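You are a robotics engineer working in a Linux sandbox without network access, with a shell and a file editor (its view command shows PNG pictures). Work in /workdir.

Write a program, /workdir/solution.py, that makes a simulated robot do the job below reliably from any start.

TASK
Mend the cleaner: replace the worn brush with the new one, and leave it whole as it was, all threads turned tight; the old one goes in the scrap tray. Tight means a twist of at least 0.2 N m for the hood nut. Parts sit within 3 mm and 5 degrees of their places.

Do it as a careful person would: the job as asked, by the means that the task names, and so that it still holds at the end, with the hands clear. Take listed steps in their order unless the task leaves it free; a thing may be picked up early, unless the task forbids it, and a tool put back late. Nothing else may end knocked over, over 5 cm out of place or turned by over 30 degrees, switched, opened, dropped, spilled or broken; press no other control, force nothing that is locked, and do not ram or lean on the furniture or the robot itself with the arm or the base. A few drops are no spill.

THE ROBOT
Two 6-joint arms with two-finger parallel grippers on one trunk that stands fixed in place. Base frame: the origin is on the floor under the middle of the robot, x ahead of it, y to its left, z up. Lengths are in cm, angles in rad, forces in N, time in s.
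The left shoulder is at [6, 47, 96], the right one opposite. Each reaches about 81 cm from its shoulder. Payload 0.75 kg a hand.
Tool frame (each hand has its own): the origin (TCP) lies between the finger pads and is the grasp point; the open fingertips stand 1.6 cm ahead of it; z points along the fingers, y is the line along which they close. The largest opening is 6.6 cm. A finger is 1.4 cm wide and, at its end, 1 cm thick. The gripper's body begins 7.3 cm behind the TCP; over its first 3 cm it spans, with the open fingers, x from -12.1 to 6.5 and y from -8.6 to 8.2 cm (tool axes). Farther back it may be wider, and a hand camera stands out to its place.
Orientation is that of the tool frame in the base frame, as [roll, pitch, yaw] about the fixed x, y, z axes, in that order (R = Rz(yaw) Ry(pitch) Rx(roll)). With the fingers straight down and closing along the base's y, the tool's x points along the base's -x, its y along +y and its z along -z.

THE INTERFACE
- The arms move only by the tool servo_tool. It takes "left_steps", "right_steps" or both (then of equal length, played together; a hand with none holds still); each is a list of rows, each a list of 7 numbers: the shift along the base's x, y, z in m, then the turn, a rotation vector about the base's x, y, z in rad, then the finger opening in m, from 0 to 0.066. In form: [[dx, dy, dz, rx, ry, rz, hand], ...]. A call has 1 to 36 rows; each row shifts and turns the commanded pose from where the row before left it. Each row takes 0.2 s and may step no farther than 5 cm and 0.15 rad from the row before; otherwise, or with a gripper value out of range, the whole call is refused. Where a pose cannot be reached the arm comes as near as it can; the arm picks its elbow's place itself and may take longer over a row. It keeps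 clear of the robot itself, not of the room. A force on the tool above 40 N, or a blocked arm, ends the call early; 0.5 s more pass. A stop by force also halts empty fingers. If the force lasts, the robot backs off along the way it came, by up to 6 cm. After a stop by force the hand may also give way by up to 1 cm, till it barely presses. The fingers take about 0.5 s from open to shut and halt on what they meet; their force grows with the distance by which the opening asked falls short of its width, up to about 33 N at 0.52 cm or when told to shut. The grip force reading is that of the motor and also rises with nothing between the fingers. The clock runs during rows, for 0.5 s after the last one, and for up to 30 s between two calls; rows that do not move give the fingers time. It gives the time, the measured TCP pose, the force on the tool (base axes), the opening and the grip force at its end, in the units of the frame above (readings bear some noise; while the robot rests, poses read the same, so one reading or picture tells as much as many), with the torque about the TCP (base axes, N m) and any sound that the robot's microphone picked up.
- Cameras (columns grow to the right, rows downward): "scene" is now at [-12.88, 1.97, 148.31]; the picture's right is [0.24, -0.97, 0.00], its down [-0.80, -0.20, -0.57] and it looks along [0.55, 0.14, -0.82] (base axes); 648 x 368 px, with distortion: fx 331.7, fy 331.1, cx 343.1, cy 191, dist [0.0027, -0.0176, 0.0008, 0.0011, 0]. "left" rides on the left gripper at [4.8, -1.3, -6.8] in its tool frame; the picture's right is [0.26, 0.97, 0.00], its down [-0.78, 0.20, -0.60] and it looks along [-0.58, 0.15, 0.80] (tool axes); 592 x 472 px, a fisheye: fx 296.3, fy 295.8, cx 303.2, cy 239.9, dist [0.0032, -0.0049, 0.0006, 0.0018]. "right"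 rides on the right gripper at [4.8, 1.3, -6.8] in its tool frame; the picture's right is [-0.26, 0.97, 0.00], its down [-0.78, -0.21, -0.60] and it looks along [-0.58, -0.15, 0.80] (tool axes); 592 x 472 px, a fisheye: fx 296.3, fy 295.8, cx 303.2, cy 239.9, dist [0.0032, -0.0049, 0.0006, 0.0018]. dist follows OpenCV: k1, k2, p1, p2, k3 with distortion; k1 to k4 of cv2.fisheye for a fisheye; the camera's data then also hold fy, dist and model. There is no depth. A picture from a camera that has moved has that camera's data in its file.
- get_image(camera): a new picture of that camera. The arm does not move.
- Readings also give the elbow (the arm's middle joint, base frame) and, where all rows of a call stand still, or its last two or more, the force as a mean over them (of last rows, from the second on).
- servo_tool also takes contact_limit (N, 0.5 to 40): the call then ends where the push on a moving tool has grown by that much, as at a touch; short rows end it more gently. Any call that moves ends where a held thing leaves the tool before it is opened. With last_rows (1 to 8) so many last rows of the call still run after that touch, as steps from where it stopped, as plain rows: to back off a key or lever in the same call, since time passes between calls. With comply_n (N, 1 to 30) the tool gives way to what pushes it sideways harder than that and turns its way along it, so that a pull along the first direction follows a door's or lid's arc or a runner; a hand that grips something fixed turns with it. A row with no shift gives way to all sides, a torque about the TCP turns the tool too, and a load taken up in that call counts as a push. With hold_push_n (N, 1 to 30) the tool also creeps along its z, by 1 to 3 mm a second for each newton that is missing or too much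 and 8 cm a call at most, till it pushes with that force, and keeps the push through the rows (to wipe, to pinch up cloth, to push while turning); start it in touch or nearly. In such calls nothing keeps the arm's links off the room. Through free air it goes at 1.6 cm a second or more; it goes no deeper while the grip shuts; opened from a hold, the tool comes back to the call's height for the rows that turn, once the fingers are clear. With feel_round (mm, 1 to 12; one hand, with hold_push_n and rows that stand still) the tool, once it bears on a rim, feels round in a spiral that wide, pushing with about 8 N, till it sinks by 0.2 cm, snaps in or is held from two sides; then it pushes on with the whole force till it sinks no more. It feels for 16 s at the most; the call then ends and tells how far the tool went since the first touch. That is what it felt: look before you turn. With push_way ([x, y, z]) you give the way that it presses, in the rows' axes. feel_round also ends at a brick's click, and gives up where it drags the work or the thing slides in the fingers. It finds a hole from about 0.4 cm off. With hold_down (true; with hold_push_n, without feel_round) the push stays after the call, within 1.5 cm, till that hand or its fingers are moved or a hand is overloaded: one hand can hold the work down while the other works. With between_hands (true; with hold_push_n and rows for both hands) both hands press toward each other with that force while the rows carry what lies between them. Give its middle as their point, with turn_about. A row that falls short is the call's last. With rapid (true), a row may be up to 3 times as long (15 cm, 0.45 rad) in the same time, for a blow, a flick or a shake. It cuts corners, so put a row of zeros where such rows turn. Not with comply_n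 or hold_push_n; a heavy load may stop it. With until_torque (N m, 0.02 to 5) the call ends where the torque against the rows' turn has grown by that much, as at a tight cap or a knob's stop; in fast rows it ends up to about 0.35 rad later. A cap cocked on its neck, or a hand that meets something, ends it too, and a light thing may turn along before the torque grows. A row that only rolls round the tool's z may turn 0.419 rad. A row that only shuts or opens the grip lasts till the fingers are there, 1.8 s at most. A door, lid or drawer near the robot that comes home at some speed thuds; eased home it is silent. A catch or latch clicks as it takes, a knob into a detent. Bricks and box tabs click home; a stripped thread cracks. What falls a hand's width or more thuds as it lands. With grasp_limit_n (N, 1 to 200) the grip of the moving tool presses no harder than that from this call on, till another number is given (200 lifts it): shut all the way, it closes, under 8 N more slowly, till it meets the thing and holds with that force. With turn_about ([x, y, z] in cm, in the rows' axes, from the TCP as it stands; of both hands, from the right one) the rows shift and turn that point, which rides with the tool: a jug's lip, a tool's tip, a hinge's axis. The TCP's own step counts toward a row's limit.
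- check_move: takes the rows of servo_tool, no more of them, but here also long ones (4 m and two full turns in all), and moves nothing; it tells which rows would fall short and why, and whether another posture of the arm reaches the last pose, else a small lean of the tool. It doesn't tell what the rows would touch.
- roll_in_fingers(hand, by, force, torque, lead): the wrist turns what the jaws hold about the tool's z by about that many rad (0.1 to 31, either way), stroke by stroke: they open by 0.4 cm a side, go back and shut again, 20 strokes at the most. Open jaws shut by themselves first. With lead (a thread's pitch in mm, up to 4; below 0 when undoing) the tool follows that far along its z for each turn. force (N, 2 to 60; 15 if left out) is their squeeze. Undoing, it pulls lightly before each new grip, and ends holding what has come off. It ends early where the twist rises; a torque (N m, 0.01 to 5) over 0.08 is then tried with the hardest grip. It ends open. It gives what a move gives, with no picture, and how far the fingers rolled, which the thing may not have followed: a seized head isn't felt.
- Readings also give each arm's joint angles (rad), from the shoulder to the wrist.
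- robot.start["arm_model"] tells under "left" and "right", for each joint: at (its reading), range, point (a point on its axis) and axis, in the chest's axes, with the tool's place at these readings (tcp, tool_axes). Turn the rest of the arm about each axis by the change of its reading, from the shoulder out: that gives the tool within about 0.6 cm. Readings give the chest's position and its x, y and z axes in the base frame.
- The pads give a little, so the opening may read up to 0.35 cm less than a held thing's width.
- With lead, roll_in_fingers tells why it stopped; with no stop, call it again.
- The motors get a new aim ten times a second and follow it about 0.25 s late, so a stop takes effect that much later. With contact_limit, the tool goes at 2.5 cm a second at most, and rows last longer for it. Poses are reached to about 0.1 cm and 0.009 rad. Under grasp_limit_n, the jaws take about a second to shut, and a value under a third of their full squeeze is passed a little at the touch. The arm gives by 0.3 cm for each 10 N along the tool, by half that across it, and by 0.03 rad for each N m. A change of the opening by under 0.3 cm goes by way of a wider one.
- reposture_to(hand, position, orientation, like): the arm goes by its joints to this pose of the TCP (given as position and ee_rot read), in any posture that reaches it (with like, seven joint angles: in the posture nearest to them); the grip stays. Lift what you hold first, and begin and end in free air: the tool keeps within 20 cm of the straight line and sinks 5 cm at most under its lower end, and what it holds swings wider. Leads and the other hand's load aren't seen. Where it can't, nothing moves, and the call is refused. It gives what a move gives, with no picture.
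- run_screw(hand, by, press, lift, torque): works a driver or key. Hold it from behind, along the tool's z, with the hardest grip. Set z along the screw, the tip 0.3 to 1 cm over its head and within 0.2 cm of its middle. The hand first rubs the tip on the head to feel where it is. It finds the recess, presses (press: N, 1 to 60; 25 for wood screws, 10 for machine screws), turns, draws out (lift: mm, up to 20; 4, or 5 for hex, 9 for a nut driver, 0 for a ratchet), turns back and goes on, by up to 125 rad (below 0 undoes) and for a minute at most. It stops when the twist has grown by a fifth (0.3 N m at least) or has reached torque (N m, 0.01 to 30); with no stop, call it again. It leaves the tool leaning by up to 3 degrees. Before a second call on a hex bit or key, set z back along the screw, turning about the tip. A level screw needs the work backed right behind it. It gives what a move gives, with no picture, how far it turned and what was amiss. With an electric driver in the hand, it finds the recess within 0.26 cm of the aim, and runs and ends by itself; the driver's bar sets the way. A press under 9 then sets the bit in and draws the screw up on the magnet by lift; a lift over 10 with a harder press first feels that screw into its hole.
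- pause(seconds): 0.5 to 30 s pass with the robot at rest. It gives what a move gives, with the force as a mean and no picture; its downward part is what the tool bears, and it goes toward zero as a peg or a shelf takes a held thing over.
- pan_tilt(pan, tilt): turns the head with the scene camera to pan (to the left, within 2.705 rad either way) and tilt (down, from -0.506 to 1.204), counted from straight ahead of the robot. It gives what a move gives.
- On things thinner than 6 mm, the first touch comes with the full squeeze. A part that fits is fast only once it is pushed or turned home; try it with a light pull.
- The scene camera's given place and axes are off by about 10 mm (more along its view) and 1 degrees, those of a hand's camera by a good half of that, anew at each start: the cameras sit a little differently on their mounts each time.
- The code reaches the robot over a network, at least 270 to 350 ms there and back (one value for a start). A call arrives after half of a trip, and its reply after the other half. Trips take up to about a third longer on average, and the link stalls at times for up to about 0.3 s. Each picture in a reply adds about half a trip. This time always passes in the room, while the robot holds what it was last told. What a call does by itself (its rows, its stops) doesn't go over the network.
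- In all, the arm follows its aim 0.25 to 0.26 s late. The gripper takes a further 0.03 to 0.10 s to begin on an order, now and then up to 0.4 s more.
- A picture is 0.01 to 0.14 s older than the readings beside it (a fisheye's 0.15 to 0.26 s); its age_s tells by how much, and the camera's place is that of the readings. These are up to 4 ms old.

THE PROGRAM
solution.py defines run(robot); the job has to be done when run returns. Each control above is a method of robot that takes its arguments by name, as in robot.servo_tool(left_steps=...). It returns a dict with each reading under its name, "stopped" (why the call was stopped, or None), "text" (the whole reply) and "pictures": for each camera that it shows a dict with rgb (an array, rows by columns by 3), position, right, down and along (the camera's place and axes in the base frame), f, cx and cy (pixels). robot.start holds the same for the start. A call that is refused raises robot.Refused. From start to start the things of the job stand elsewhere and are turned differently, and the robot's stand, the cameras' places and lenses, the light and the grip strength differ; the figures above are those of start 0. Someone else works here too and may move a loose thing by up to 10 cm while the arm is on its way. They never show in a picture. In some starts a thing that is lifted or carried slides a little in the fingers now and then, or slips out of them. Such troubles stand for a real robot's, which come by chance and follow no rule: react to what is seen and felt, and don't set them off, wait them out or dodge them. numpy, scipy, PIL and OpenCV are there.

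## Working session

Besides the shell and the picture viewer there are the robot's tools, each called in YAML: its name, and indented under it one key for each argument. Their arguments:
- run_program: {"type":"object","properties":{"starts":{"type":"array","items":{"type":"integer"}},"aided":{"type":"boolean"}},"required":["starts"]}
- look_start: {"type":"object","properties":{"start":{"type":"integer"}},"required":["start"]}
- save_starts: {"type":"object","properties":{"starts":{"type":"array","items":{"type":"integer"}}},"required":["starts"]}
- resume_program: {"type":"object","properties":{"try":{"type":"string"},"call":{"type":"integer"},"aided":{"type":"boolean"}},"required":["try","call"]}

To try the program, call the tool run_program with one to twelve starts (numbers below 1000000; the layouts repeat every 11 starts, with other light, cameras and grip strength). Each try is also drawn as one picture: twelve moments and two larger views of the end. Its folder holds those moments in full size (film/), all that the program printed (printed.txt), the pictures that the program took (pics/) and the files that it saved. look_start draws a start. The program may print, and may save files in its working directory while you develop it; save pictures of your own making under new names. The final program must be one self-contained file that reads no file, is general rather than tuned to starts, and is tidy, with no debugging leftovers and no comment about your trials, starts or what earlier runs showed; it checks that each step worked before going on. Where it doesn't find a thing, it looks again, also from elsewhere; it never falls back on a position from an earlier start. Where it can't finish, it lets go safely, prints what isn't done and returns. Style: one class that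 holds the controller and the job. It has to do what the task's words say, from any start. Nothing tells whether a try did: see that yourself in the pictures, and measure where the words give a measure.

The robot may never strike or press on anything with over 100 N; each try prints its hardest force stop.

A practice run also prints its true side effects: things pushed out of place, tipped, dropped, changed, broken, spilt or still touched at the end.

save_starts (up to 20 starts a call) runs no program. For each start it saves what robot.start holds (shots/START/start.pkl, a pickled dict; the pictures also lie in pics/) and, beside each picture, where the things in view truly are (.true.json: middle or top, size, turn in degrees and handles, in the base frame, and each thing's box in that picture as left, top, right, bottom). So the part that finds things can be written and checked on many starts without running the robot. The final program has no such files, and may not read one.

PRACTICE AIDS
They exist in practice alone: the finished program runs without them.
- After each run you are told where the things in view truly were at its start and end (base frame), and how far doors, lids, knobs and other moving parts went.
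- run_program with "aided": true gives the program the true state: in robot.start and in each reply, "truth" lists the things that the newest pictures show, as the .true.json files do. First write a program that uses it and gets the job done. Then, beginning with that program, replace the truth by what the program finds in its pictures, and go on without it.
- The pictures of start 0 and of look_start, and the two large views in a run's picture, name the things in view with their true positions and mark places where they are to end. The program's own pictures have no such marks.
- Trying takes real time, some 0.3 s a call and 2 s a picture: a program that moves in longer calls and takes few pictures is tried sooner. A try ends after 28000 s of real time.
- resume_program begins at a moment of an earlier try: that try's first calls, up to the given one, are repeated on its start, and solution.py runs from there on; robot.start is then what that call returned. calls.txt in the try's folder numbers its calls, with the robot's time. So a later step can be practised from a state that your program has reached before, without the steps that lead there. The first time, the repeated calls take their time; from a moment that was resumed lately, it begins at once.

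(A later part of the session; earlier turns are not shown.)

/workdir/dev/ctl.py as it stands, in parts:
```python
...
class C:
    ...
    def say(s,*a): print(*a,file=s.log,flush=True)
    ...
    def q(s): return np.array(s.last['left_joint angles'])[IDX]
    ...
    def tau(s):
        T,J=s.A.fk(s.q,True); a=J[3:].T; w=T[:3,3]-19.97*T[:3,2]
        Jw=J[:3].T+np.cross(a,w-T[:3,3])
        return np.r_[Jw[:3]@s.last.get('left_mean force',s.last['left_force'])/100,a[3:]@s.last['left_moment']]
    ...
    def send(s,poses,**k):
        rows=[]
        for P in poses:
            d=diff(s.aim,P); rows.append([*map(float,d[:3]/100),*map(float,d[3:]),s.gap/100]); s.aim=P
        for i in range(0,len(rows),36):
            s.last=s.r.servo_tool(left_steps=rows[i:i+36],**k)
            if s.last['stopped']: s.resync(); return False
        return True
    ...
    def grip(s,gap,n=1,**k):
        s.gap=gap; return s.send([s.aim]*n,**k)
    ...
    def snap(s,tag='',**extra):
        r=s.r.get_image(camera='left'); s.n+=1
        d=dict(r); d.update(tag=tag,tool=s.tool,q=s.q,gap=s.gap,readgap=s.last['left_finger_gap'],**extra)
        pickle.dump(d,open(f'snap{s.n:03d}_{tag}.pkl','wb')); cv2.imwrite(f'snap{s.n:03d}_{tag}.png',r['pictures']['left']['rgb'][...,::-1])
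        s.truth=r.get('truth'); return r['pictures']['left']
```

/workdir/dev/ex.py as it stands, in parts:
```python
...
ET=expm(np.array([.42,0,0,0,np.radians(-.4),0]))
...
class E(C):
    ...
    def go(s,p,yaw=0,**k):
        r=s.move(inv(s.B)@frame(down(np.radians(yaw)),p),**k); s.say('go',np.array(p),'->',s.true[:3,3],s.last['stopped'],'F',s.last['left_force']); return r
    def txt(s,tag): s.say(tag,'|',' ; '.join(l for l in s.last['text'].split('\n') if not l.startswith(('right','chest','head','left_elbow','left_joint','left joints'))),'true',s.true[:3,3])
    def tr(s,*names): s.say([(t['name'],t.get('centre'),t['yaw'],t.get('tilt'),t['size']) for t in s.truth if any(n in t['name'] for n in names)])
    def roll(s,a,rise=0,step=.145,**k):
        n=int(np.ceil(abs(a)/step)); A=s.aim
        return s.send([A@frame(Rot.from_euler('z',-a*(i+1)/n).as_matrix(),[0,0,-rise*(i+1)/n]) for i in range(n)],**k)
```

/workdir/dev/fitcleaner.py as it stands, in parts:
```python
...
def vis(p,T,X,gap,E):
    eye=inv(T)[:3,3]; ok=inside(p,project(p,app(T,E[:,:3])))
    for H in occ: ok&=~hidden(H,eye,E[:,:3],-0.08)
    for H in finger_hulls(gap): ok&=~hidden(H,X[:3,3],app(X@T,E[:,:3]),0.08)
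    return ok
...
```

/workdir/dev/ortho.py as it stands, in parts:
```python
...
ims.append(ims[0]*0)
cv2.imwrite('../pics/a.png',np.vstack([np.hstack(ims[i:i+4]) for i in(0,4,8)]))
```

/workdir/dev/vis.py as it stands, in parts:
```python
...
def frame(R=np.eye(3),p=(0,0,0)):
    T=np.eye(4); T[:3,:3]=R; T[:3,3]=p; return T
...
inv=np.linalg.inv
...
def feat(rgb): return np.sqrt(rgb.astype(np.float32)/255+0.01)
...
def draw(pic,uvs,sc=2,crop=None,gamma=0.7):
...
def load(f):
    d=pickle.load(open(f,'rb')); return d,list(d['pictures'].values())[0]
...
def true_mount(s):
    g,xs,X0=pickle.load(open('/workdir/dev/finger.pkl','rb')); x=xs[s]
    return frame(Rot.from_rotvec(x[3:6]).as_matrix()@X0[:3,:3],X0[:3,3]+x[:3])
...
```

View /workdir/pics/a.png

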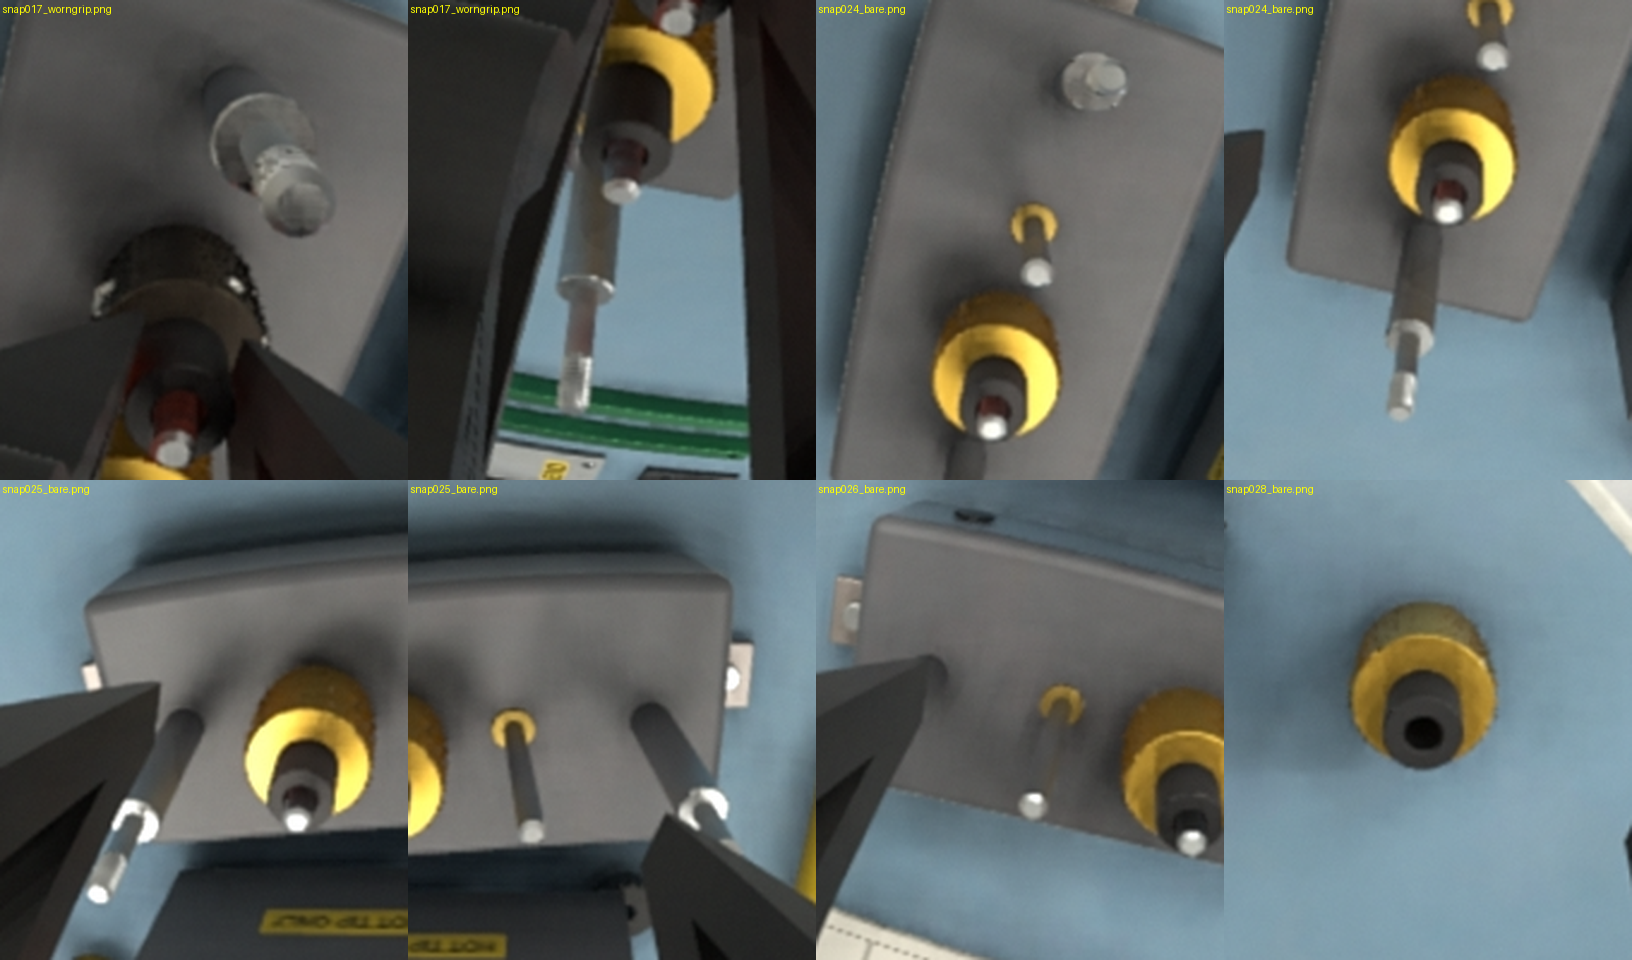

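```bash
cd /workdir
cat > solution.py <<'E'
import sys, os
sys.path.insert(0,'/workdir/dev')
from ex import *
def run(robot):
    c=E(robot); c.gap=0
    c.go([-5.6,0,14.5],66); c.go([-5.6,0,12.8],66); c.txt('down'); c.snap('down'); c.tr('nut')
    A=c.aim
    for i in range(10):
        c.send([c.aim]*2); c.txt('before')
        ok=c.roll(-2.4-c.q[5],step=.41 if i<6 else .15,until_torque=.15); c.txt('turn'); c.say(c.q); c.snap('turn'); c.tr('nut')
        if not ok: break
        c.grip(3.6); c.roll(2.4-c.q[5],step=.41); c.send([c.aim@frame(p=[0,0,.075])]); c.grip(0)
    c.send([c.aim]*3); c.txt('rest'); c.say(c.q,c.tau())
    for i in range(8):
        c.roll(-.03); c.send([c.aim]*3); c.txt('more'); c.say(c.q,c.tau()); c.snap('more'); c.tr('nut')
        if abs(c.tau()[5])>.5: break
    c.grip(3.6); c.go([-5.6,0,18]); c.snap('end'); c.tr('nut')
E
```

```text
(no output)
```

resume_program:
  try: "010_start0"
  call: 62
  aided: true

```text
start 0: the program ran to its end; ended at 206 s after 48 calls; force stops 0; side effects: none; picture: runs/015_start0/film.png
truly, at the start (base frame, cm): new brush middle [52.4, 38.8, 76.3], turned 24.0 degrees; brush hood middle [52.0, 18.7, 81.3], turned -135.0 degrees; splash guard middle [52.0, 18.7, 84.8], turned -135.0 degrees; hood nut middle [55.9, 22.7, 85.9], turned -135.0 degrees; hood nut middle [48.0, 14.8, 85.9], turned -135.0 degrees; scrap top [34.3, 11.0, 74.4], turned -135.0 degrees; scrap tray middle [34.3, 11.0, 75.2], turned -135.0 degrees; leaflet middle [69.9, 2.6, 87.3], turned -142.0 degrees
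truly, at the end (base frame, cm): new brush middle [52.4, 38.8, 76.3], turned 24.0 degrees; bearing bridge middle [52.0, 18.8, 83.7], turned -135.0 degrees; brush hood middle [52.0, 18.8, 81.3], turned -135.0 degrees; splash guard middle [51.9, 18.8, 84.8], turned -135.0 degrees; hood nut middle [55.9, 22.7, 85.9], turned -135.0 degrees; hood nut middle [48.0, 14.8, 86.4], turned 27.0 degrees; scrap top [34.3, 11.0, 74.4], turned -135.0 degrees; scrap tray middle [34.3, 11.0, 75.2], turned -135.0 degrees; leaflet middle [69.9, 2.6, 87.3], turned -142.0 degrees; hold-down bar middle [73.2, 40.0, 74.6], turned -46.0 degrees; hold-down bar middle [76.7, 43.5, 74.6], turned -45.0 degrees
```

```bash
cd /workdir && sed 's/left_//g; s/(.hood nut., \[55.9, 22.7, 85.9\], -135.0, 0, \[2.5, 2.5, 1.4\]), //; s/position: [^;]*; ee_rot: [^;]*;//; s/finger_//g' runs/015_start0/log.txt | cut -c1-330 | head -60
```

```text
go [-5.6  0.  14.5] -> [-5.547  0.004 14.41 ] None F [-1.5, 0.8, -0.7]
go [-5.6  0.  12.8] -> [-5.303 -0.021 13.852] None F [-12.6, 10.5, 6.4]
down | t: 150.6 ;  force: [-12.6, 10.5, 6.4] ; moment: [-0.12, -0.4, -0.03] ; gap: 2.35 ; force: 33.5 true [-5.303 -0.021 13.852]
[('hood nut', [48.0, 14.8, 86.5], -111.0, 0, [2.5, 2.5, 1.4])]
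before | t: 152.3 ;  force: [-12.5, 9.9, 6.8] ; mean force: [-12.51, 9.97, 6.9] ; moment: [-0.12, -0.38, -0.09] ; gap: 2.35 ; force: 32.8 true [-5.342 -0.013 13.88 ]
turn | t: 155.6 ;  force: [1.7, -1.2, 11.3] ; moment: [0.04, 0.18, 0.04] ; gap: 2.35 ; force: 33.3 true [-5.551 -0.099 13.771]
[ 0.663  0.698  1.129 -0.019  1.314 -2.377]
[('hood nut', [48.0, 14.8, 86.4], -38.0, 0, [2.5, 2.5, 1.4])]
before | t: 164.6 ;  force: [9.0, -13.8, 1.3] ; mean force: [9.89, -13.91, 1.36] ; moment: [-0.09, -0.36, -0.08] ; gap: 0.0 ; force: 25.9 true [-7.507 -0.639 12.905]
turn | t: 168.2 ;  force: [-2.2, -3.9, 0.2] ; moment: [-0.22, -0.24, 0.05] ; gap: 0.0 ; force: 26.0 true [-7.597  0.077 12.427]
[ 0.698  0.717  1.141 -0.01   1.307 -2.356]
[('hood nut', [48.0, 14.8, 86.4], 86.0, 0, [2.5, 2.5, 1.4])]
before | t: 176.4 ;  force: [9.3, -6.2, 2.5] ; mean force: [9.59, -6.93, 3.41] ; moment: [0.32, 0.21, -0.08] ; gap: 2.38 ; force: 32.8 true [-5.475 -0.068 12.835]
turn | t: 178.1 ;  force: [9.1, -6.6, 2.7] ; moment: [0.14, 0.35, -0.08] ; gap: 2.38 ; force: 33.5 ; stopped in row 3 (left hand): the torque grew by the amount asked; the commanded pose is now the measured one true [-5.457 -0.124 12.83 ]
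[0.651 0.707 1.145 0.01  1.286 1.475]
[('hood nut', [48.0, 14.8, 86.4], 39.0, 0, [2.5, 2.5, 1.4])]
rest | t: 179.9 ;  force: [8.2, -6.2, 2.8] ; mean force: [8.05, -5.8, 2.42] ; moment: [0.15, 0.33, -0.04] ; gap: 2.38 ; force: 33.6 true [-5.454 -0.143 12.936]
[0.651 0.705 1.145 0.01  1.286 1.478] [-0.141 -0.215 -1.519  0.067  0.354 -0.036]
more | t: 182.3 ;  force: [2.7, -2.8, 1.1] ; mean force: [2.44, -1.68, 0.83] ; moment: [0.09, 0.21, 0.1] ; gap: 2.38 ; force: 33.6 true [-5.452 -0.163 12.936]
[0.651 0.705 1.145 0.01  1.285 1.464] [-0.075 -0.121 -0.484  0.081  0.221  0.102]
[('hood nut', [48.0, 14.8, 86.4], 38.0, 0, [2.5, 2.5, 1.4])]
more | t: 185.1 ;  force: [1.7, -2.1, -0.1] ; mean force: [2.36, -2.06, 0.72] ; moment: [0.22, 0.33, 0.12] ; gap: 2.38 ; force: 32.7 true [-5.459 -0.107 12.879]
[0.651 0.705 1.147 0.01  1.285 1.435] [ 0.11  -0.047 -0.468  0.057  0.395  0.124]
[('hood nut', [48.0, 14.8, 86.4], 36.0, 0, [2.5, 2.5, 1.4])]
more | t: 187.9 ;  force: [-6.7, 4.5, 1.3] ; mean force: [-6.96, 4.9, -0.08] ; moment: [-0.01, -0.28, 0.07] ; gap: 2.38 ; force: 32.9 true [-5.387 -0.136 12.936]
[0.649 0.705 1.145 0.012 1.286 1.4  ] [ 0.161 -0.87   0.727 -0.136 -0.23   0.066]
[('hood nut', [48.0, 14.8, 86.4], 34.0, 0, [2.5, 2.5, 1.4])]
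more | t: 190.7 ;  force: [8.2, -6.7, 2.0] ; mean force: [8.98, -6.93, 2.11] ; moment: [0.41, 0.5, 0.13] ; gap: 2.38 ; force: 32.7 true [-5.387 -0.136 12.936]
[0.649 0.705 1.145 0.012 1.286 1.381] [ 0.048  0.102 -1.547  0.012  0.645  0.137]
[('hood nut', [48.0, 14.8, 86.4], 33.0, 0, [2.5, 2.5, 1.4])]
more | t: 193.5 ;  force: [9.6, -7.3, 2.6] ; mean force: [9.12, -7.14, 2.21] ; moment: [0.49, 0.58, 0.18] ; gap: 2.38 ; force: 33.1 true [-5.43  -0.105 12.879]
[0.649 0.705 1.147 0.014 1.285 1.353] [ 0.092  0.068 -1.602  0.012  0.756  0.19 ]
[('hood nut', [48.0, 14.8, 86.4], 32.0, 0, [2.5, 2.5, 1.4])]
more | t: 196.3 ;  force: [-1.3, 0.0, -0.4] ; mean force: [-1.77, 0.23, -0.19] ; moment: [0.24, -0.06, 0.16] ; gap: 2.38 ; force: 33.4 true [-5.415 -0.104 12.88 ]
[0.648 0.705 1.147 0.016 1.285 1.318] [ 0.467 -0.065  0.184 -0.174  0.094  0.16 ]
[('hood nut', [48.0, 14.8, 86.4], 30.0, 0, [2.5, 2.5, 1.4])]
more | t: 199.1 ;  force: [2.1, -1.9, 0.3] ; mean force: [2.52, -2.46, 0.42] ; moment: [0.32, 0.4, 0.19] ; gap: 2.38 ; force: 33.0 true [-5.416 -0.104 12.88 ]
[0.648 0.705 1.147 0.016 1.285 1.295] [ 0.232  0.151 -0.412  0.04   0.509  0.198]
[('hood nut', [48.0, 14.8, 86.4], 28.0, 0, [2.5, 2.5, 1.4])]
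more | t: 202.0 ;  force: [2.6, -2.3, -0.2] ; mean force: [2.61, -2.72, 0.04] ; moment: [0.38, 0.48, 0.24] ; gap: 2.38 ; force: 33.5 true [-5.435 -0.107 12.88 ]
[0.648 0.705 1.147 0.017 1.285 1.264] [ 0.313  0.376 -0.322  0.054  0.608  0.25 ]
[('hood nut', [48.0, 14.8, 86.4], 27.0, 0, [2.5, 2.5, 1.4])]
go [-5.6  0.  18. ] -> [-5.616 -0.172 18.04 ] None F [6.0, -3.7, 0.0]
[('hood nut', [48.0, 14.8, 86.4], 27.0, 0, [2.5, 2.5, 1.4])]
```

```bash
cd /workdir
cat > dev/geo.py <<'E'
import cv2
import numpy as np
from numpy.linalg import inv, norm
from scipy.ndimage import gaussian_filter1d
from scipy.spatial import ConvexHull
from scipy.spatial.transform import Rotation

UP = np.array([0.0, 0.0, 1.0])


def frame(origin=(0, 0, 0), turn=(0, 0, 0)):
    """A 4 x 4 pose from an origin and a rotation vector."""
    pose = np.eye(4)
    pose[:3, :3] = cv2.Rodrigues(np.array(turn, float))[0]
    pose[:3, 3] = origin
    return pose


def upright(x=0.0, y=0.0, z=0.0, yaw=0.0):
    return frame((x, y, z), (0, 0, yaw))


def from_axes(axes, origin):
    return frame(origin, Rotation.from_matrix(np.transpose(axes)).as_rotvec())


def apply(pose, points):
    return np.asarray(points) @ pose[:3, :3].T + pose[:3, 3]


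def moved(pose, twist):
    """The pose shifted by twist[:3] and turned about its own origin by twist[3:]."""
    result = frame(turn=twist[3:]) @ pose
    result[:3, 3] = pose[:3, 3] + twist[:3]
    return result


def between(start, end):
    """The twist that moves one pose to another."""
    turn = Rotation.from_matrix(end[:3, :3] @ start[:3, :3].T).as_rotvec()
    return np.r_[end[:3, 3] - start[:3, 3], turn]


def unit(vectors):
    return vectors / (norm(vectors, axis=-1, keepdims=True) + 1e-12)


def project(picture, points):
    """Pixels of points given in the camera's axes."""
    x, y, z = np.moveaxis(points, -1, 0)
    k = picture["dist"]
    radius = np.hypot(x, y) + 1e-9
    if picture["model"] == "fisheye":
        angle = np.arctan2(radius, z)
        scale = angle * np.polyval([k[3], k[2], k[1], k[0], 1], angle ** 2) / radius
    else:
        z = np.maximum(z, 0.5 * radius)
        scale = np.polyval([k[4], k[1], k[0], 1], (radius / z) ** 2) / z
    return np.stack([x * scale * picture["f"] + picture["cx"], y * scale * picture["fy"] + picture["cy"]], -1)


def sample(image, pixels):
    pixels = np.asarray(pixels, np.float32)
    return cv2.remap(image, pixels[..., 0], pixels[..., 1], cv2.INTER_LINEAR)


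def in_picture(picture, pixels, margin=6):
    size = np.array(picture["rgb"].shape[1::-1])
    inside = np.all((pixels > margin) & (pixels < size - margin), -1)
    if picture["model"] == "fisheye":
        inside &= norm(pixels - size / 2, axis=-1) < 0.515 * size[0]
    return inside


def solid(corners, edges=np.zeros((0, 13)), side=None):
    """A convex piece: its corners, faces, edge samples and, if round, its side (radius, bottom, top, x).

    An edge sample is a point, its tangent, the normals of the two faces that meet there and a fillet radius.
    """
    corners = np.array(corners, float)
    faces = np.unique(ConvexHull(corners).equations.round(6), axis=0)
    return {"corners": corners, "faces": faces, "edges": edges, "side": side}


def rim(radius, z, x, facing, count):
    angles = np.arange(count) * 2 * np.pi / count
    out = np.c_[np.cos(angles), np.sin(angles), np.zeros(count)]
    return np.c_[out * radius + [x, 0, z], np.cross(UP, out), np.tile(facing * UP, (count, 1)), out, np.zeros(count)]


def bores(holes, z):
    rims = [rim(radius, z, x, 1, 12) for x, radius in holes]
    for edges in rims:
        edges[:, 9:12] = UP
    return rims


def drum(radius, bottom, top, x=0.0, bore=None):
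    count = 28 if radius > 1 else 12
    rims = [rim(radius, top, x, 1, count), rim(radius, bottom, x, -1, count)]
    edges = np.vstack(rims + bores([(x, bore)] if bore else [], top))
    return solid(np.vstack(rims)[:, :3], edges, (radius, bottom, top, x))


def block(length, width, bottom, top, fillet=0.0, holes=()):
    half = np.array([length, width, top - bottom]) / 2
    middle = UP * (top + bottom) / 2
    edges = bores(holes, top)
    for along, (first, second) in enumerate([(1, 2), (2, 0), (0, 1)]):
        count = max(2, int(round(half[along])) * 4)
        tangent = np.eye(3)[along]
        steps = np.linspace(-1, 1, count)[:, None] * tangent * (half[along] - fillet - 0.25)
        for a in (-np.eye(3)[first], np.eye(3)[first]):
            for b in (-np.eye(3)[second], np.eye(3)[second]):
                points = middle + (a + b) * (half - fillet) + steps
                edges.append(np.c_[points, np.tile([*tangent, *a, *b, fillet], (count, 1))])
    signs = np.array([[a, b, c] for a in (-1, 1) for b in (-1, 1) for c in (-1, 1)])
    return solid(middle + signs * half, np.vstack(edges))


def outline(piece, eye):
    """A piece's edges as seen from eye: points, tangents, outward directions, and which are seen, which bound it."""
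    edges = piece["edges"]
    points, tangents, first, second, fillet = edges[:, :3], edges[:, 3:6], edges[:, 6:9], edges[:, 9:12], edges[:, 12:]
    rays = unit(eye - points)
    facing = np.c_[np.sum(first * rays, 1), np.sum(second * rays, 1)]
    outward = unit(np.cross(tangents, rays))
    outward *= np.where(np.sum(outward * (first + second), 1) < 0, -1, 1)[:, None]
    bounding = (facing.max(1) > 0.03) & (facing.min(1) < 0.03)
    seen = bounding | ((facing.min(1) > 0.03) & (fillet[:, 0] == 0))
    points = points + fillet * outward
    if piece["side"]:
        radius, bottom, top, x = piece["side"]
        distance = np.hypot(eye[0] - x, eye[1])
        heights = np.linspace(bottom, top, 4 + 2 * int(top - bottom))[1:-1]
        angles = np.arctan2(eye[1], eye[0] - x) + np.repeat([-1, 1], len(heights)) * np.arccos(min(1, radius / distance))
        out = np.c_[np.cos(angles), np.sin(angles), 0 * angles]
        clear = np.full(len(out), distance > 1.5 * radius + 1)
        points = np.vstack([points, out * radius + [x, 0, 0] + np.tile(heights, 2)[:, None] * UP])
        tangents, outward = np.vstack([tangents, 0 * out + UP]), np.vstack([outward, out])
        seen, bounding = np.r_[seen, clear], np.r_[bounding, clear]
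    return points, tangents, outward, seen, bounding


def screened(piece, eye, points, margin):
    """Which points the piece, grown by margin, hides from eye."""
    faces = piece["faces"]
    start = faces[:, :3] @ eye + faces[:, 3] - margin
    slope = (points - eye) @ faces[:, :3].T
    crossing = -start / np.where(slope == 0, 1e-12, slope)
    enter = np.where(slope < 0, crossing, -np.inf).max(-1)
    leave = np.where(slope >= 0, crossing, np.inf).min(-1)
    return (enter < leave) & (enter < 1) & (leave > 0)


def match_edges(picture, points, tangents, outward, reach, dark_inside=False):
    """Looks across each edge (camera axes) for a step in colour: its offset in pixels, its weight, pixels per cm."""
    pixels = project(picture, points)
    along = unit(project(picture, points + 0.01 * tangents) - pixels)
    across = along[:, ::-1] * [-1, 1]
    scale = np.sum((project(picture, points + 0.01 * outward) - pixels) * across, 1) / 0.01
    across *= np.sign(scale)[:, None]
    offsets = np.arange(-reach - 2, reach + 2.1, 0.5)
    line = pixels[:, None] + offsets[:, None] * across[:, None]
    profile = sum(sample(picture["tone"], line + shift * along[:, None]) for shift in (-1, 0, 1)) / 3
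    slope = 2 * gaussian_filter1d(profile, 1.2, axis=1, order=1)[:, 3:-3]
    strength = np.maximum(slope.sum(2), 0) / 3 ** 0.5 if dark_inside else norm(slope, axis=2)
    before, here, after, offsets = strength[:, :-2], strength[:, 1:-1], strength[:, 2:], offsets[4:-4]
    peaks = (here > before) & (here >= after) & (here > 0.012)
    best = np.arange(len(points)), np.argmax(peaks * np.sqrt(here) * np.exp(-1.4 * (offsets / reach) ** 2), 1)
    before, here, after = before[best], here[best], after[best]
    offset = offsets[best[1]] + 0.25 * (before - after) / np.minimum(before - 2 * here + after, -1e-9)
    return np.where(peaks[best], offset, 0), peaks[best] * np.minimum(here / 0.06, 1), np.abs(scale)
E
cat > dev/ba2.py <<'E'
from geo import *
import vis, pickle, glob, sys
from ex import ET
np.set_printoptions(precision=3,suppress=True,linewidth=200)
D=dict(bl=15.2,bw=7.2,bt=4.3,bf=.3,post=.55,postz=9.3,stud=.3,studz=11.95,tip=.22,sp=.3,spz=9.95,spx=1.7,wash=.65,
 br=1.5,brz=2.6,hub=.75,bore=.35,wr=1.35,bh=.4,bsh=.38,bch=.55,gh=.45,gc=.49,nr=1.27,nb=.34,hl=14.6,hw=5.2,hf=0.,gl=13.4,gw=3.2,brl=13.2,brw=2.4,hubz=4.6,nh=1.4)
def shapes(d):
    g=type('G',(),d)
    base=[block(g.bl,g.bw,0,g.bt,g.bf)]
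    for s in(-1,1): base+=[drum(g.post,4.3,g.postz,s*5.6),drum(g.stud,9.3,g.studz,s*5.6),drum(g.sp,4.4,g.spz,s*g.spx),drum(g.wash,4.3,4.4,s*g.spx)]
    return dict(base=base,brush=[drum(g.br,0,g.brz),drum(g.hub,g.brz,g.hubz,bore=g.bore)],worn=[drum(g.wr,0,g.brz),drum(g.hub,g.brz,g.hubz,bore=g.bore)],
      bridge=[block(g.brl,g.brw,0,.8,holes=[(-5.6,g.bh),(5.6,g.bh),(-g.spx,g.bsh),(g.spx,g.bsh),(0,g.bch)])],guard=[block(g.gl,g.gw,0,.8,holes=[(-5.6,g.gh),(5.6,g.gh),(0,g.gc)])],
      hood=[block(g.hl,g.hw,0,6.1)],nut=[drum(g.nr,0,g.nh,bore=g.nb)])
def fingers(gap):
    out=[]
    for s in(-1,1):
        a=np.array([[.5,0,1.62],[-.5,0,1.62],[.5,.2,1.62],[-.5,.2,1.62],[-2.8,.6,-4.6],[1.8,.6,-4.6],[1.8,3,-4.6],[-2.8,3,-4.6]])
        b=np.array([[x,y,z] for x,z in[(0,-1.6),(1.8,-1.6),(3.0,-2.4),(3.6,-3.6),(3.6,-7.5),(-2.8,-7.5),(-2.8,-4.6)] for y in(.35,3.2)])
        out+=[solid(apply(ET,(V+[0,gap/2,0])*[1,s,1])) for V in(a,b)]
    return out
X=ET@vis.true_mount(0)
W=upright(52,18.7,74,np.pi/4); c=frame([52,18.7,90]); B=inv(W)@c@frame([0.314,-0.085,0.173],np.radians([0.103,0.271,-0.623]))@inv(c)
R13='../runs/013_start0/';R14='../runs/014_start0/';R11='../runs/011_start0/'
def G(r,ns): return [glob.glob(f'{r}snap{n:03d}*.pkl')[0] for n in ns]
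bodies=dict(base=('base',upright(),1e-5),good=('brush',upright(1.7,0,4.4),.04),worn=('worn',upright(-1.7,0,4.4),.04),bridge=('bridge',upright(0,0,9.3),.08),new=('brush',upright(14.5,13.9,0),.1),
  bridge2=('bridge',upright(-18.1,14.6,0),.1),hood=('hood',upright(0,0,4.3),.1),guard=('guard',upright(0,0,10.4),.1),hood2=('hood',upright(0,0,4.3),.1),guard2=('guard',upright(0,0,10.4),.1),nut=('nut',upright(5.6,0,11.2),1e-5),nut2=('nut',upright(-10.2,13.9,0),.1))
views=[(f,['base','good','worn']) for f in G(R14,range(9,18))]+[(f,['base','good']) for f in G(R14,[24,25,26])]+[(f,['base','good','new']) for f in G(R14,[27])]+[(f,['new']) for f in G(R14,[28])]
views+=[(f,['base','good','worn','bridge']) for f in G(R13,range(24,31))+G(R14,[1])]+[(f,['bridge2','nut2']) for f in G(R14,[8])]
views+=[(f,['base','hood','guard']) for f in G(R13,[2,3,6,7,10,11,12,13])]+[(f,['base','hood2','guard2','nut']) for f in G(R11,[4,5])]
V=[]
for f,bs in views:
    d,p=vis.load(f); p['tone']=vis.feat(p['rgb']); C=B@d['tool']@X; V.append(dict(p=p,bs=bs,C=C,C0=C.copy(),fing=fingers(d['readgap']),f=f))
P={k:v[1].copy() for k,v in bodies.items()}; keys=list(D); fixed=dict(gl=.003,gw=.01,brl=.003,brw=.01,hl=.01,hw=.01,hubz=.02,nh=.02,bt=.03,hf=1e-4,tip=1e-4,postz=.03,spx=.03); D0=dict(D); bk=list(bodies)
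def model(S,v,b):
    T=P[b]; eye=apply(inv(T),v['C'][:3,3]); return [outline(pc,eye) for pc in S[bodies[b][0]]]
for it,R in enumerate([8,6,5,4,3,3,2,2,2,2]):
    S=shapes(D); dS=[shapes({**D,k:D[k]+1e-4}) for k in keys]; N=len(keys)+3*len(bk)+6*len(V); H=np.zeros((N,N)); g=np.zeros(N); allr=[]
    for vi,v in enumerate(V):
        v['uv']=[];v['uv2']=[]; eye=v['C'][:3,3]; Ci=inv(v['C'])
        for b in v['bs']:
            T=P[b]; O=model(S,v,b); dO=[model(s,v,b) for s in dS]
            for pi,(pt,t,m,seen,bd) in enumerate(O):
                Pw=apply(T,pt); ok=seen&in_picture(v['p'],project(v['p'],apply(Ci,Pw)))
                for b2 in v['bs']:
                    for pj,pc in enumerate(S[bodies[b2][0]]):
                        if (b2,pj)!=(b,pi): ok&=~screened(pc,apply(inv(P[b2]),eye),apply(inv(P[b2]),Pw),-.03)
                for pc in v['fing']: ok&=~screened(pc,X[:3,3],apply(X@Ci,Pw),.08)
                if not ok.any(): continue
                Rc=(Ci@T)[:3,:3]; off,w,k=match_edges(v['p'],apply(Ci,Pw[ok]),t[ok]@Rc.T,m[ok]@Rc.T,R)
                mw=m[ok]@T[:3,:3].T; J=np.zeros((ok.sum(),N))
                for ki in range(len(keys)):
                    if len(dO[ki][pi][0])==len(pt): J[:,ki]=((dO[ki][pi][0]-pt)*m).sum(1)[ok]/1e-4
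                o=len(keys)+3*bk.index(b); J[:,o:o+2]=mw[:,:2]; J[:,o+2]=np.cross(Pw[ok]-T[:3,3],mw)[:,2]
                o=len(keys)+3*len(bk)+6*vi; J[:,o:o+3]=-mw; J[:,o+3:o+6]=-np.cross(Pw[ok]-eye,mw); J*=k[:,None]
                ww=w/(1+(off/max(.5,R/3))**2)/max(.7,R/3)**2; H+=J.T@(J*ww[:,None]); g+=J.T@(ww*off); allr+=list(off[w>0])
                v['uv']+=list(project(v['p'],apply(Ci,Pw[ok])))
        o=len(keys)+3*len(bk)+6*vi; s=np.array([.15]*3+[.006]*3)**-2.; H[range(o,o+6),range(o,o+6)]+=s; g[o:o+6]+=s*between(v['C'],v['C0'])
    for i,k in enumerate(keys): s=fixed.get(k,.3)**-2; H[i,i]+=s; g[i]+=s*(D0[k]-D[k])
    for i,b in enumerate(bk):
        o=len(keys)+3*i; s=(bodies[b][2]*np.array([1,1,.15]))**-2.; H[range(o,o+3),range(o,o+3)]+=s; g[o:o+3]+=s*between(P[b],bodies[b][1])[[0,1,5]]
    x=np.linalg.solve(H,g)
    for i,k in enumerate(keys): D[k]+=x[i]
    for i,b in enumerate(bk): o=len(keys)+3*i; P[b]=moved(P[b],np.r_[x[o:o+2],0,0,0,x[o+2]])
    for vi,v in enumerate(V): o=len(keys)+3*len(bk)+6*vi; v['C']=moved(v['C'],x[o:o+6])
    print(R,np.median(np.abs(allr)).round(3),len(allr),flush=True)
sd=np.sqrt(np.diag(inv(H))); print(' '.join(f'{k}={D[k]:.3f}({sd[i]:.3f})' for i,k in enumerate(keys)))
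for b in bk: print(b,P[b][:3,3])
e=np.array([between(v['C0'],v['C']) for v in V]); print(e.mean(0),e.std(0))
ims=[vis.draw(V[i]['p'],[V[i]['uv']],sc=2,crop=(150,0,450,330)) for i in(1,3,10,15,16,24)]
cv2.imwrite('../pics/a.png',np.vstack([np.hstack(ims[:3]),np.hstack(ims[3:])]))
E
cd dev && time python3 ba2.py
```

```text
8 2.297 8692
6 1.094 8269
5 0.67 8228
4 0.483 8197
3 0.411 8243
3 0.377 8250
2 0.342 7923
2 0.32 7917
2 0.314 7935
2 0.312 7981
bl=15.395(0.017) bw=7.576(0.013) bt=4.300(0.022) bf=-0.187(0.038) post=0.589(0.002) postz=9.274(0.011) stud=0.257(0.002) studz=11.923(0.008) tip=0.220(0.000) sp=0.293(0.002) spz=9.771(0.010) spx=1.718(0.002) wash=0.573(0.007) br=1.501(0.002) brz=2.971(0.010) hub=0.754(0.002) bore=0.404(0.003) wr=1.360(0.003) bh=0.349(0.003) bsh=0.340(0.002) bch=0.563(0.004) gh=0.333(0.003) gc=0.496(0.003) nr=1.270(0.006) nb=0.331(0.008) hl=14.597(0.008) hw=5.186(0.004) hf=0.000(0.000) gl=13.401(0.003) gw=3.206(0.003) brl=13.200(0.003) brw=2.432(0.003) hubz=4.590(0.010) nh=1.400(0.018)
base [ 0. -0.  0.]
good [ 1.733 -0.001  4.4  ]
worn [-1.713  0.007  4.4  ]
bridge [-0.032 -0.001  9.3  ]
new [14.496 13.846  0.   ]
bridge2 [-18.019  14.574   0.   ]
hood [-0.003 -0.067  4.3  ]
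guard [-0.019 -0.08  10.4  ]
hood2 [ 0.009 -0.063  4.3  ]
guard2 [ 0.008 -0.056 10.4  ]
nut [ 5.6 -0.  11.2]
nut2 [-10.248  13.897   0.   ]
[-0.05   0.159 -0.017 -0.004  0.003  0.001] [0.061 0.14  0.069 0.008 0.003 0.002]
real	0m54.439s
user	1m37.138s
sys	0m1.925s
```

View /workdir/pics/a.png

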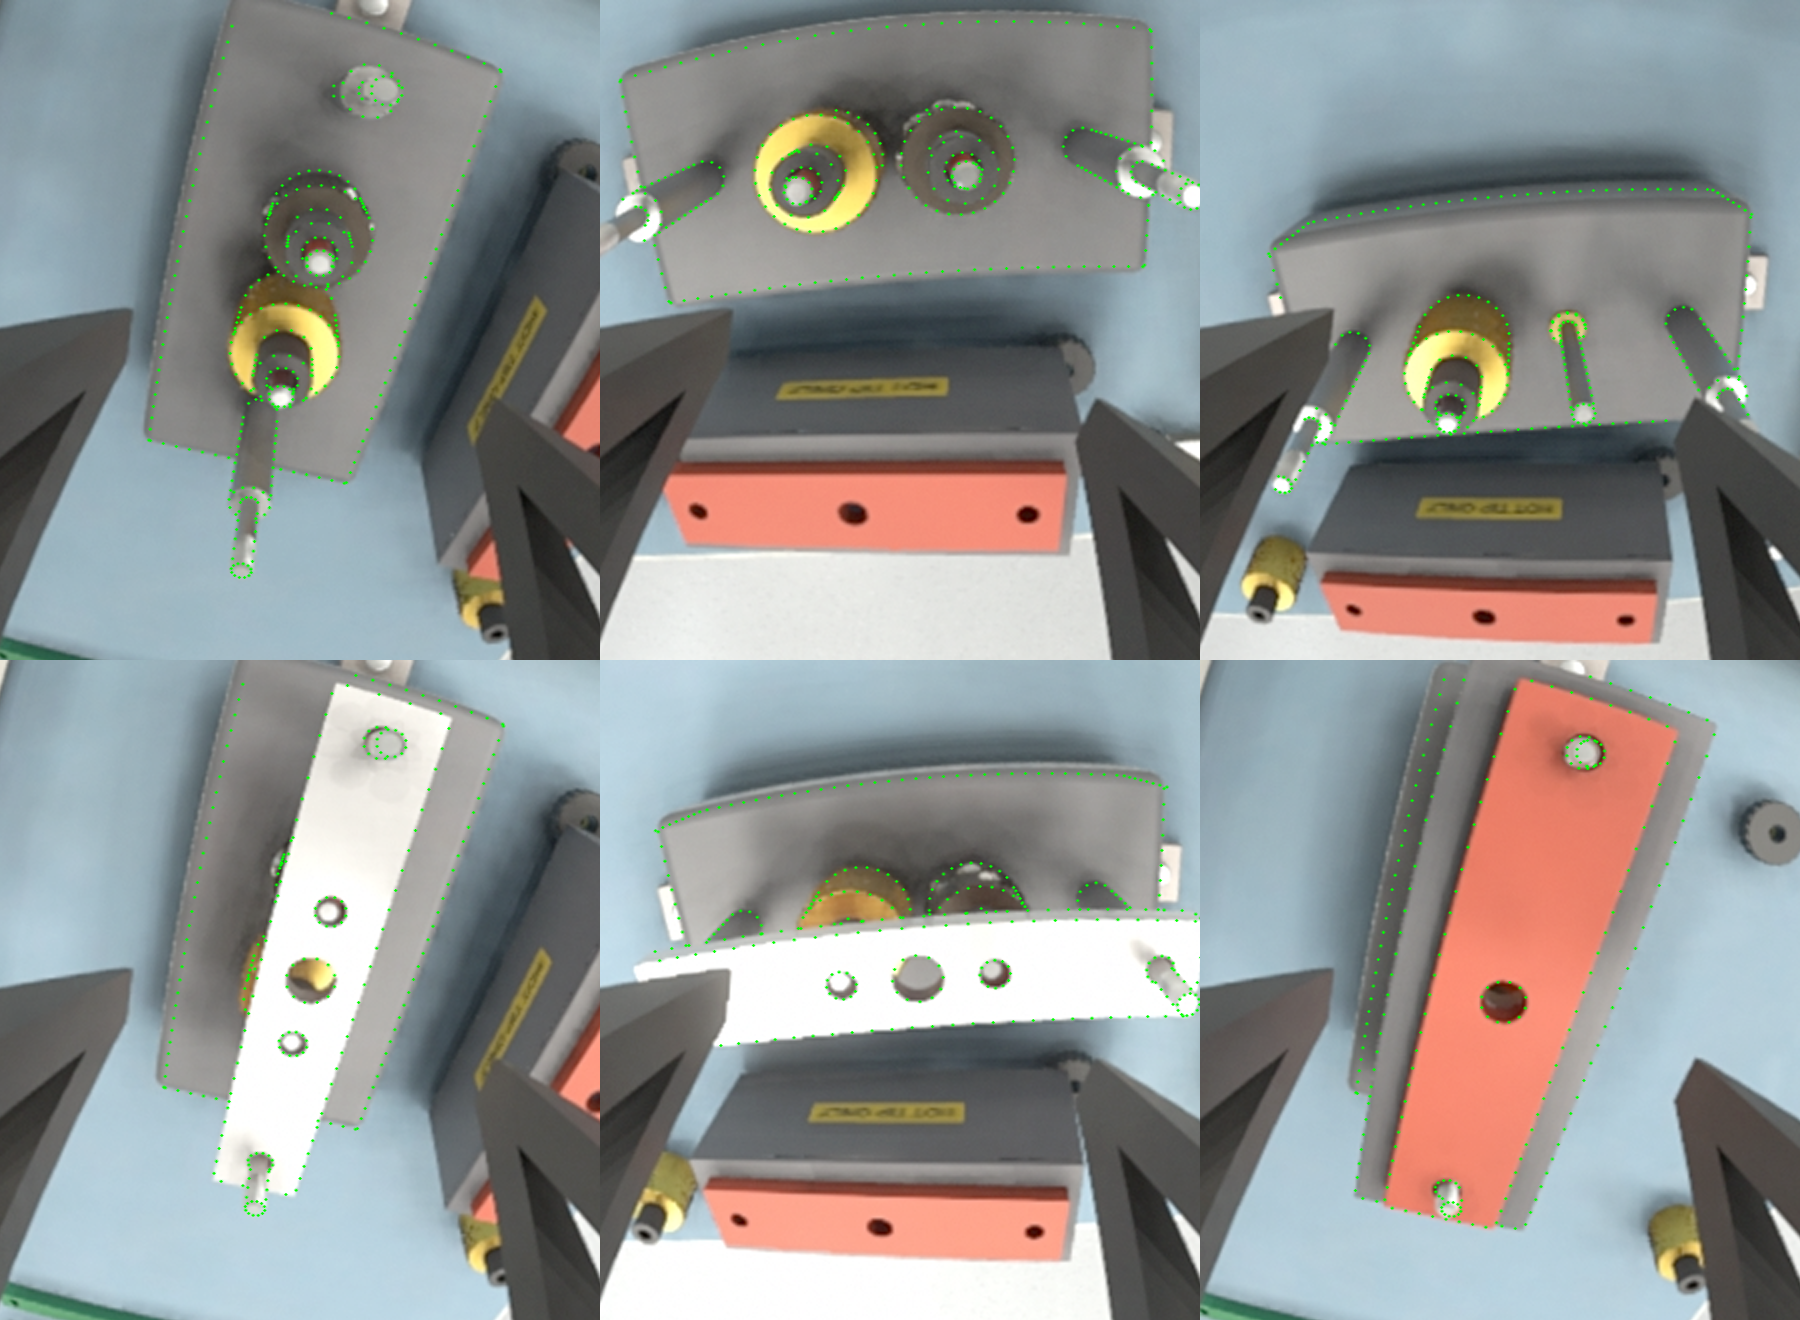

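```bash
cd /workdir/dev && sed -i 's/bl=15.2,bw=7.2,bt=4.3,bf=.3,post=.55/bl=15.6,bw=8.0,bt=4.3,bf=.4,post=.6/; s/stud=.3,/stud=.26,/; s/spz=9.95/spz=9.8/; s/brz=2.6/brz=3.0/; s/bore=.35/bore=.4/; s/bh=.4,bsh=.38/bh=.35,bsh=.35/; s/gh=.45/gh=.35/; s/wash=.65/wash=.6/' ba2.py && export OMP_NUM_THREADS=1 && time python3 ba2.py | tail -16
```

```text
2 0.281 8474
2 0.274 8472
bl=15.912(0.015) bw=8.347(0.010) bt=4.304(0.018) bf=0.556(0.030) post=0.589(0.002) postz=9.258(0.011) stud=0.249(0.001) studz=11.934(0.007) tip=0.220(0.000) sp=0.293(0.002) spz=9.753(0.010) spx=1.722(0.002) wash=0.567(0.007) br=1.505(0.002) brz=2.963(0.010) hub=0.755(0.002) bore=0.405(0.003) wr=1.356(0.003) bh=0.349(0.003) bsh=0.341(0.002) bch=0.565(0.004) gh=0.320(0.003) gc=0.496(0.003) nr=1.271(0.006) nb=0.343(0.008) hl=14.594(0.008) hw=5.189(0.004) hf=0.000(0.000) gl=13.401(0.003) gw=3.208(0.003) brl=13.201(0.003) brw=2.437(0.003) hubz=4.581(0.009) nh=1.391(0.018)
base [ 0. -0.  0.]
good [ 1.726 -0.002  4.4  ]
worn [-1.729  0.012  4.4  ]
bridge [-0.047  0.016  9.3  ]
new [14.516 13.855  0.   ]
bridge2 [-17.883  14.581   0.   ]
hood [-0.043  0.011  4.3  ]
guard [-0.056 -0.009 10.4  ]
hood2 [ 0.005 -0.024  4.3  ]
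guard2 [ 0.011 -0.02  10.4  ]
nut [ 5.6 -0.  11.2]
nut2 [-10.414  13.889   0.   ]
[-0.045  0.158 -0.013 -0.002  0.004  0.   ] [0.054 0.092 0.046 0.005 0.003 0.001]
real	0m51.659s
user	0m48.527s
sys	0m2.878s
```

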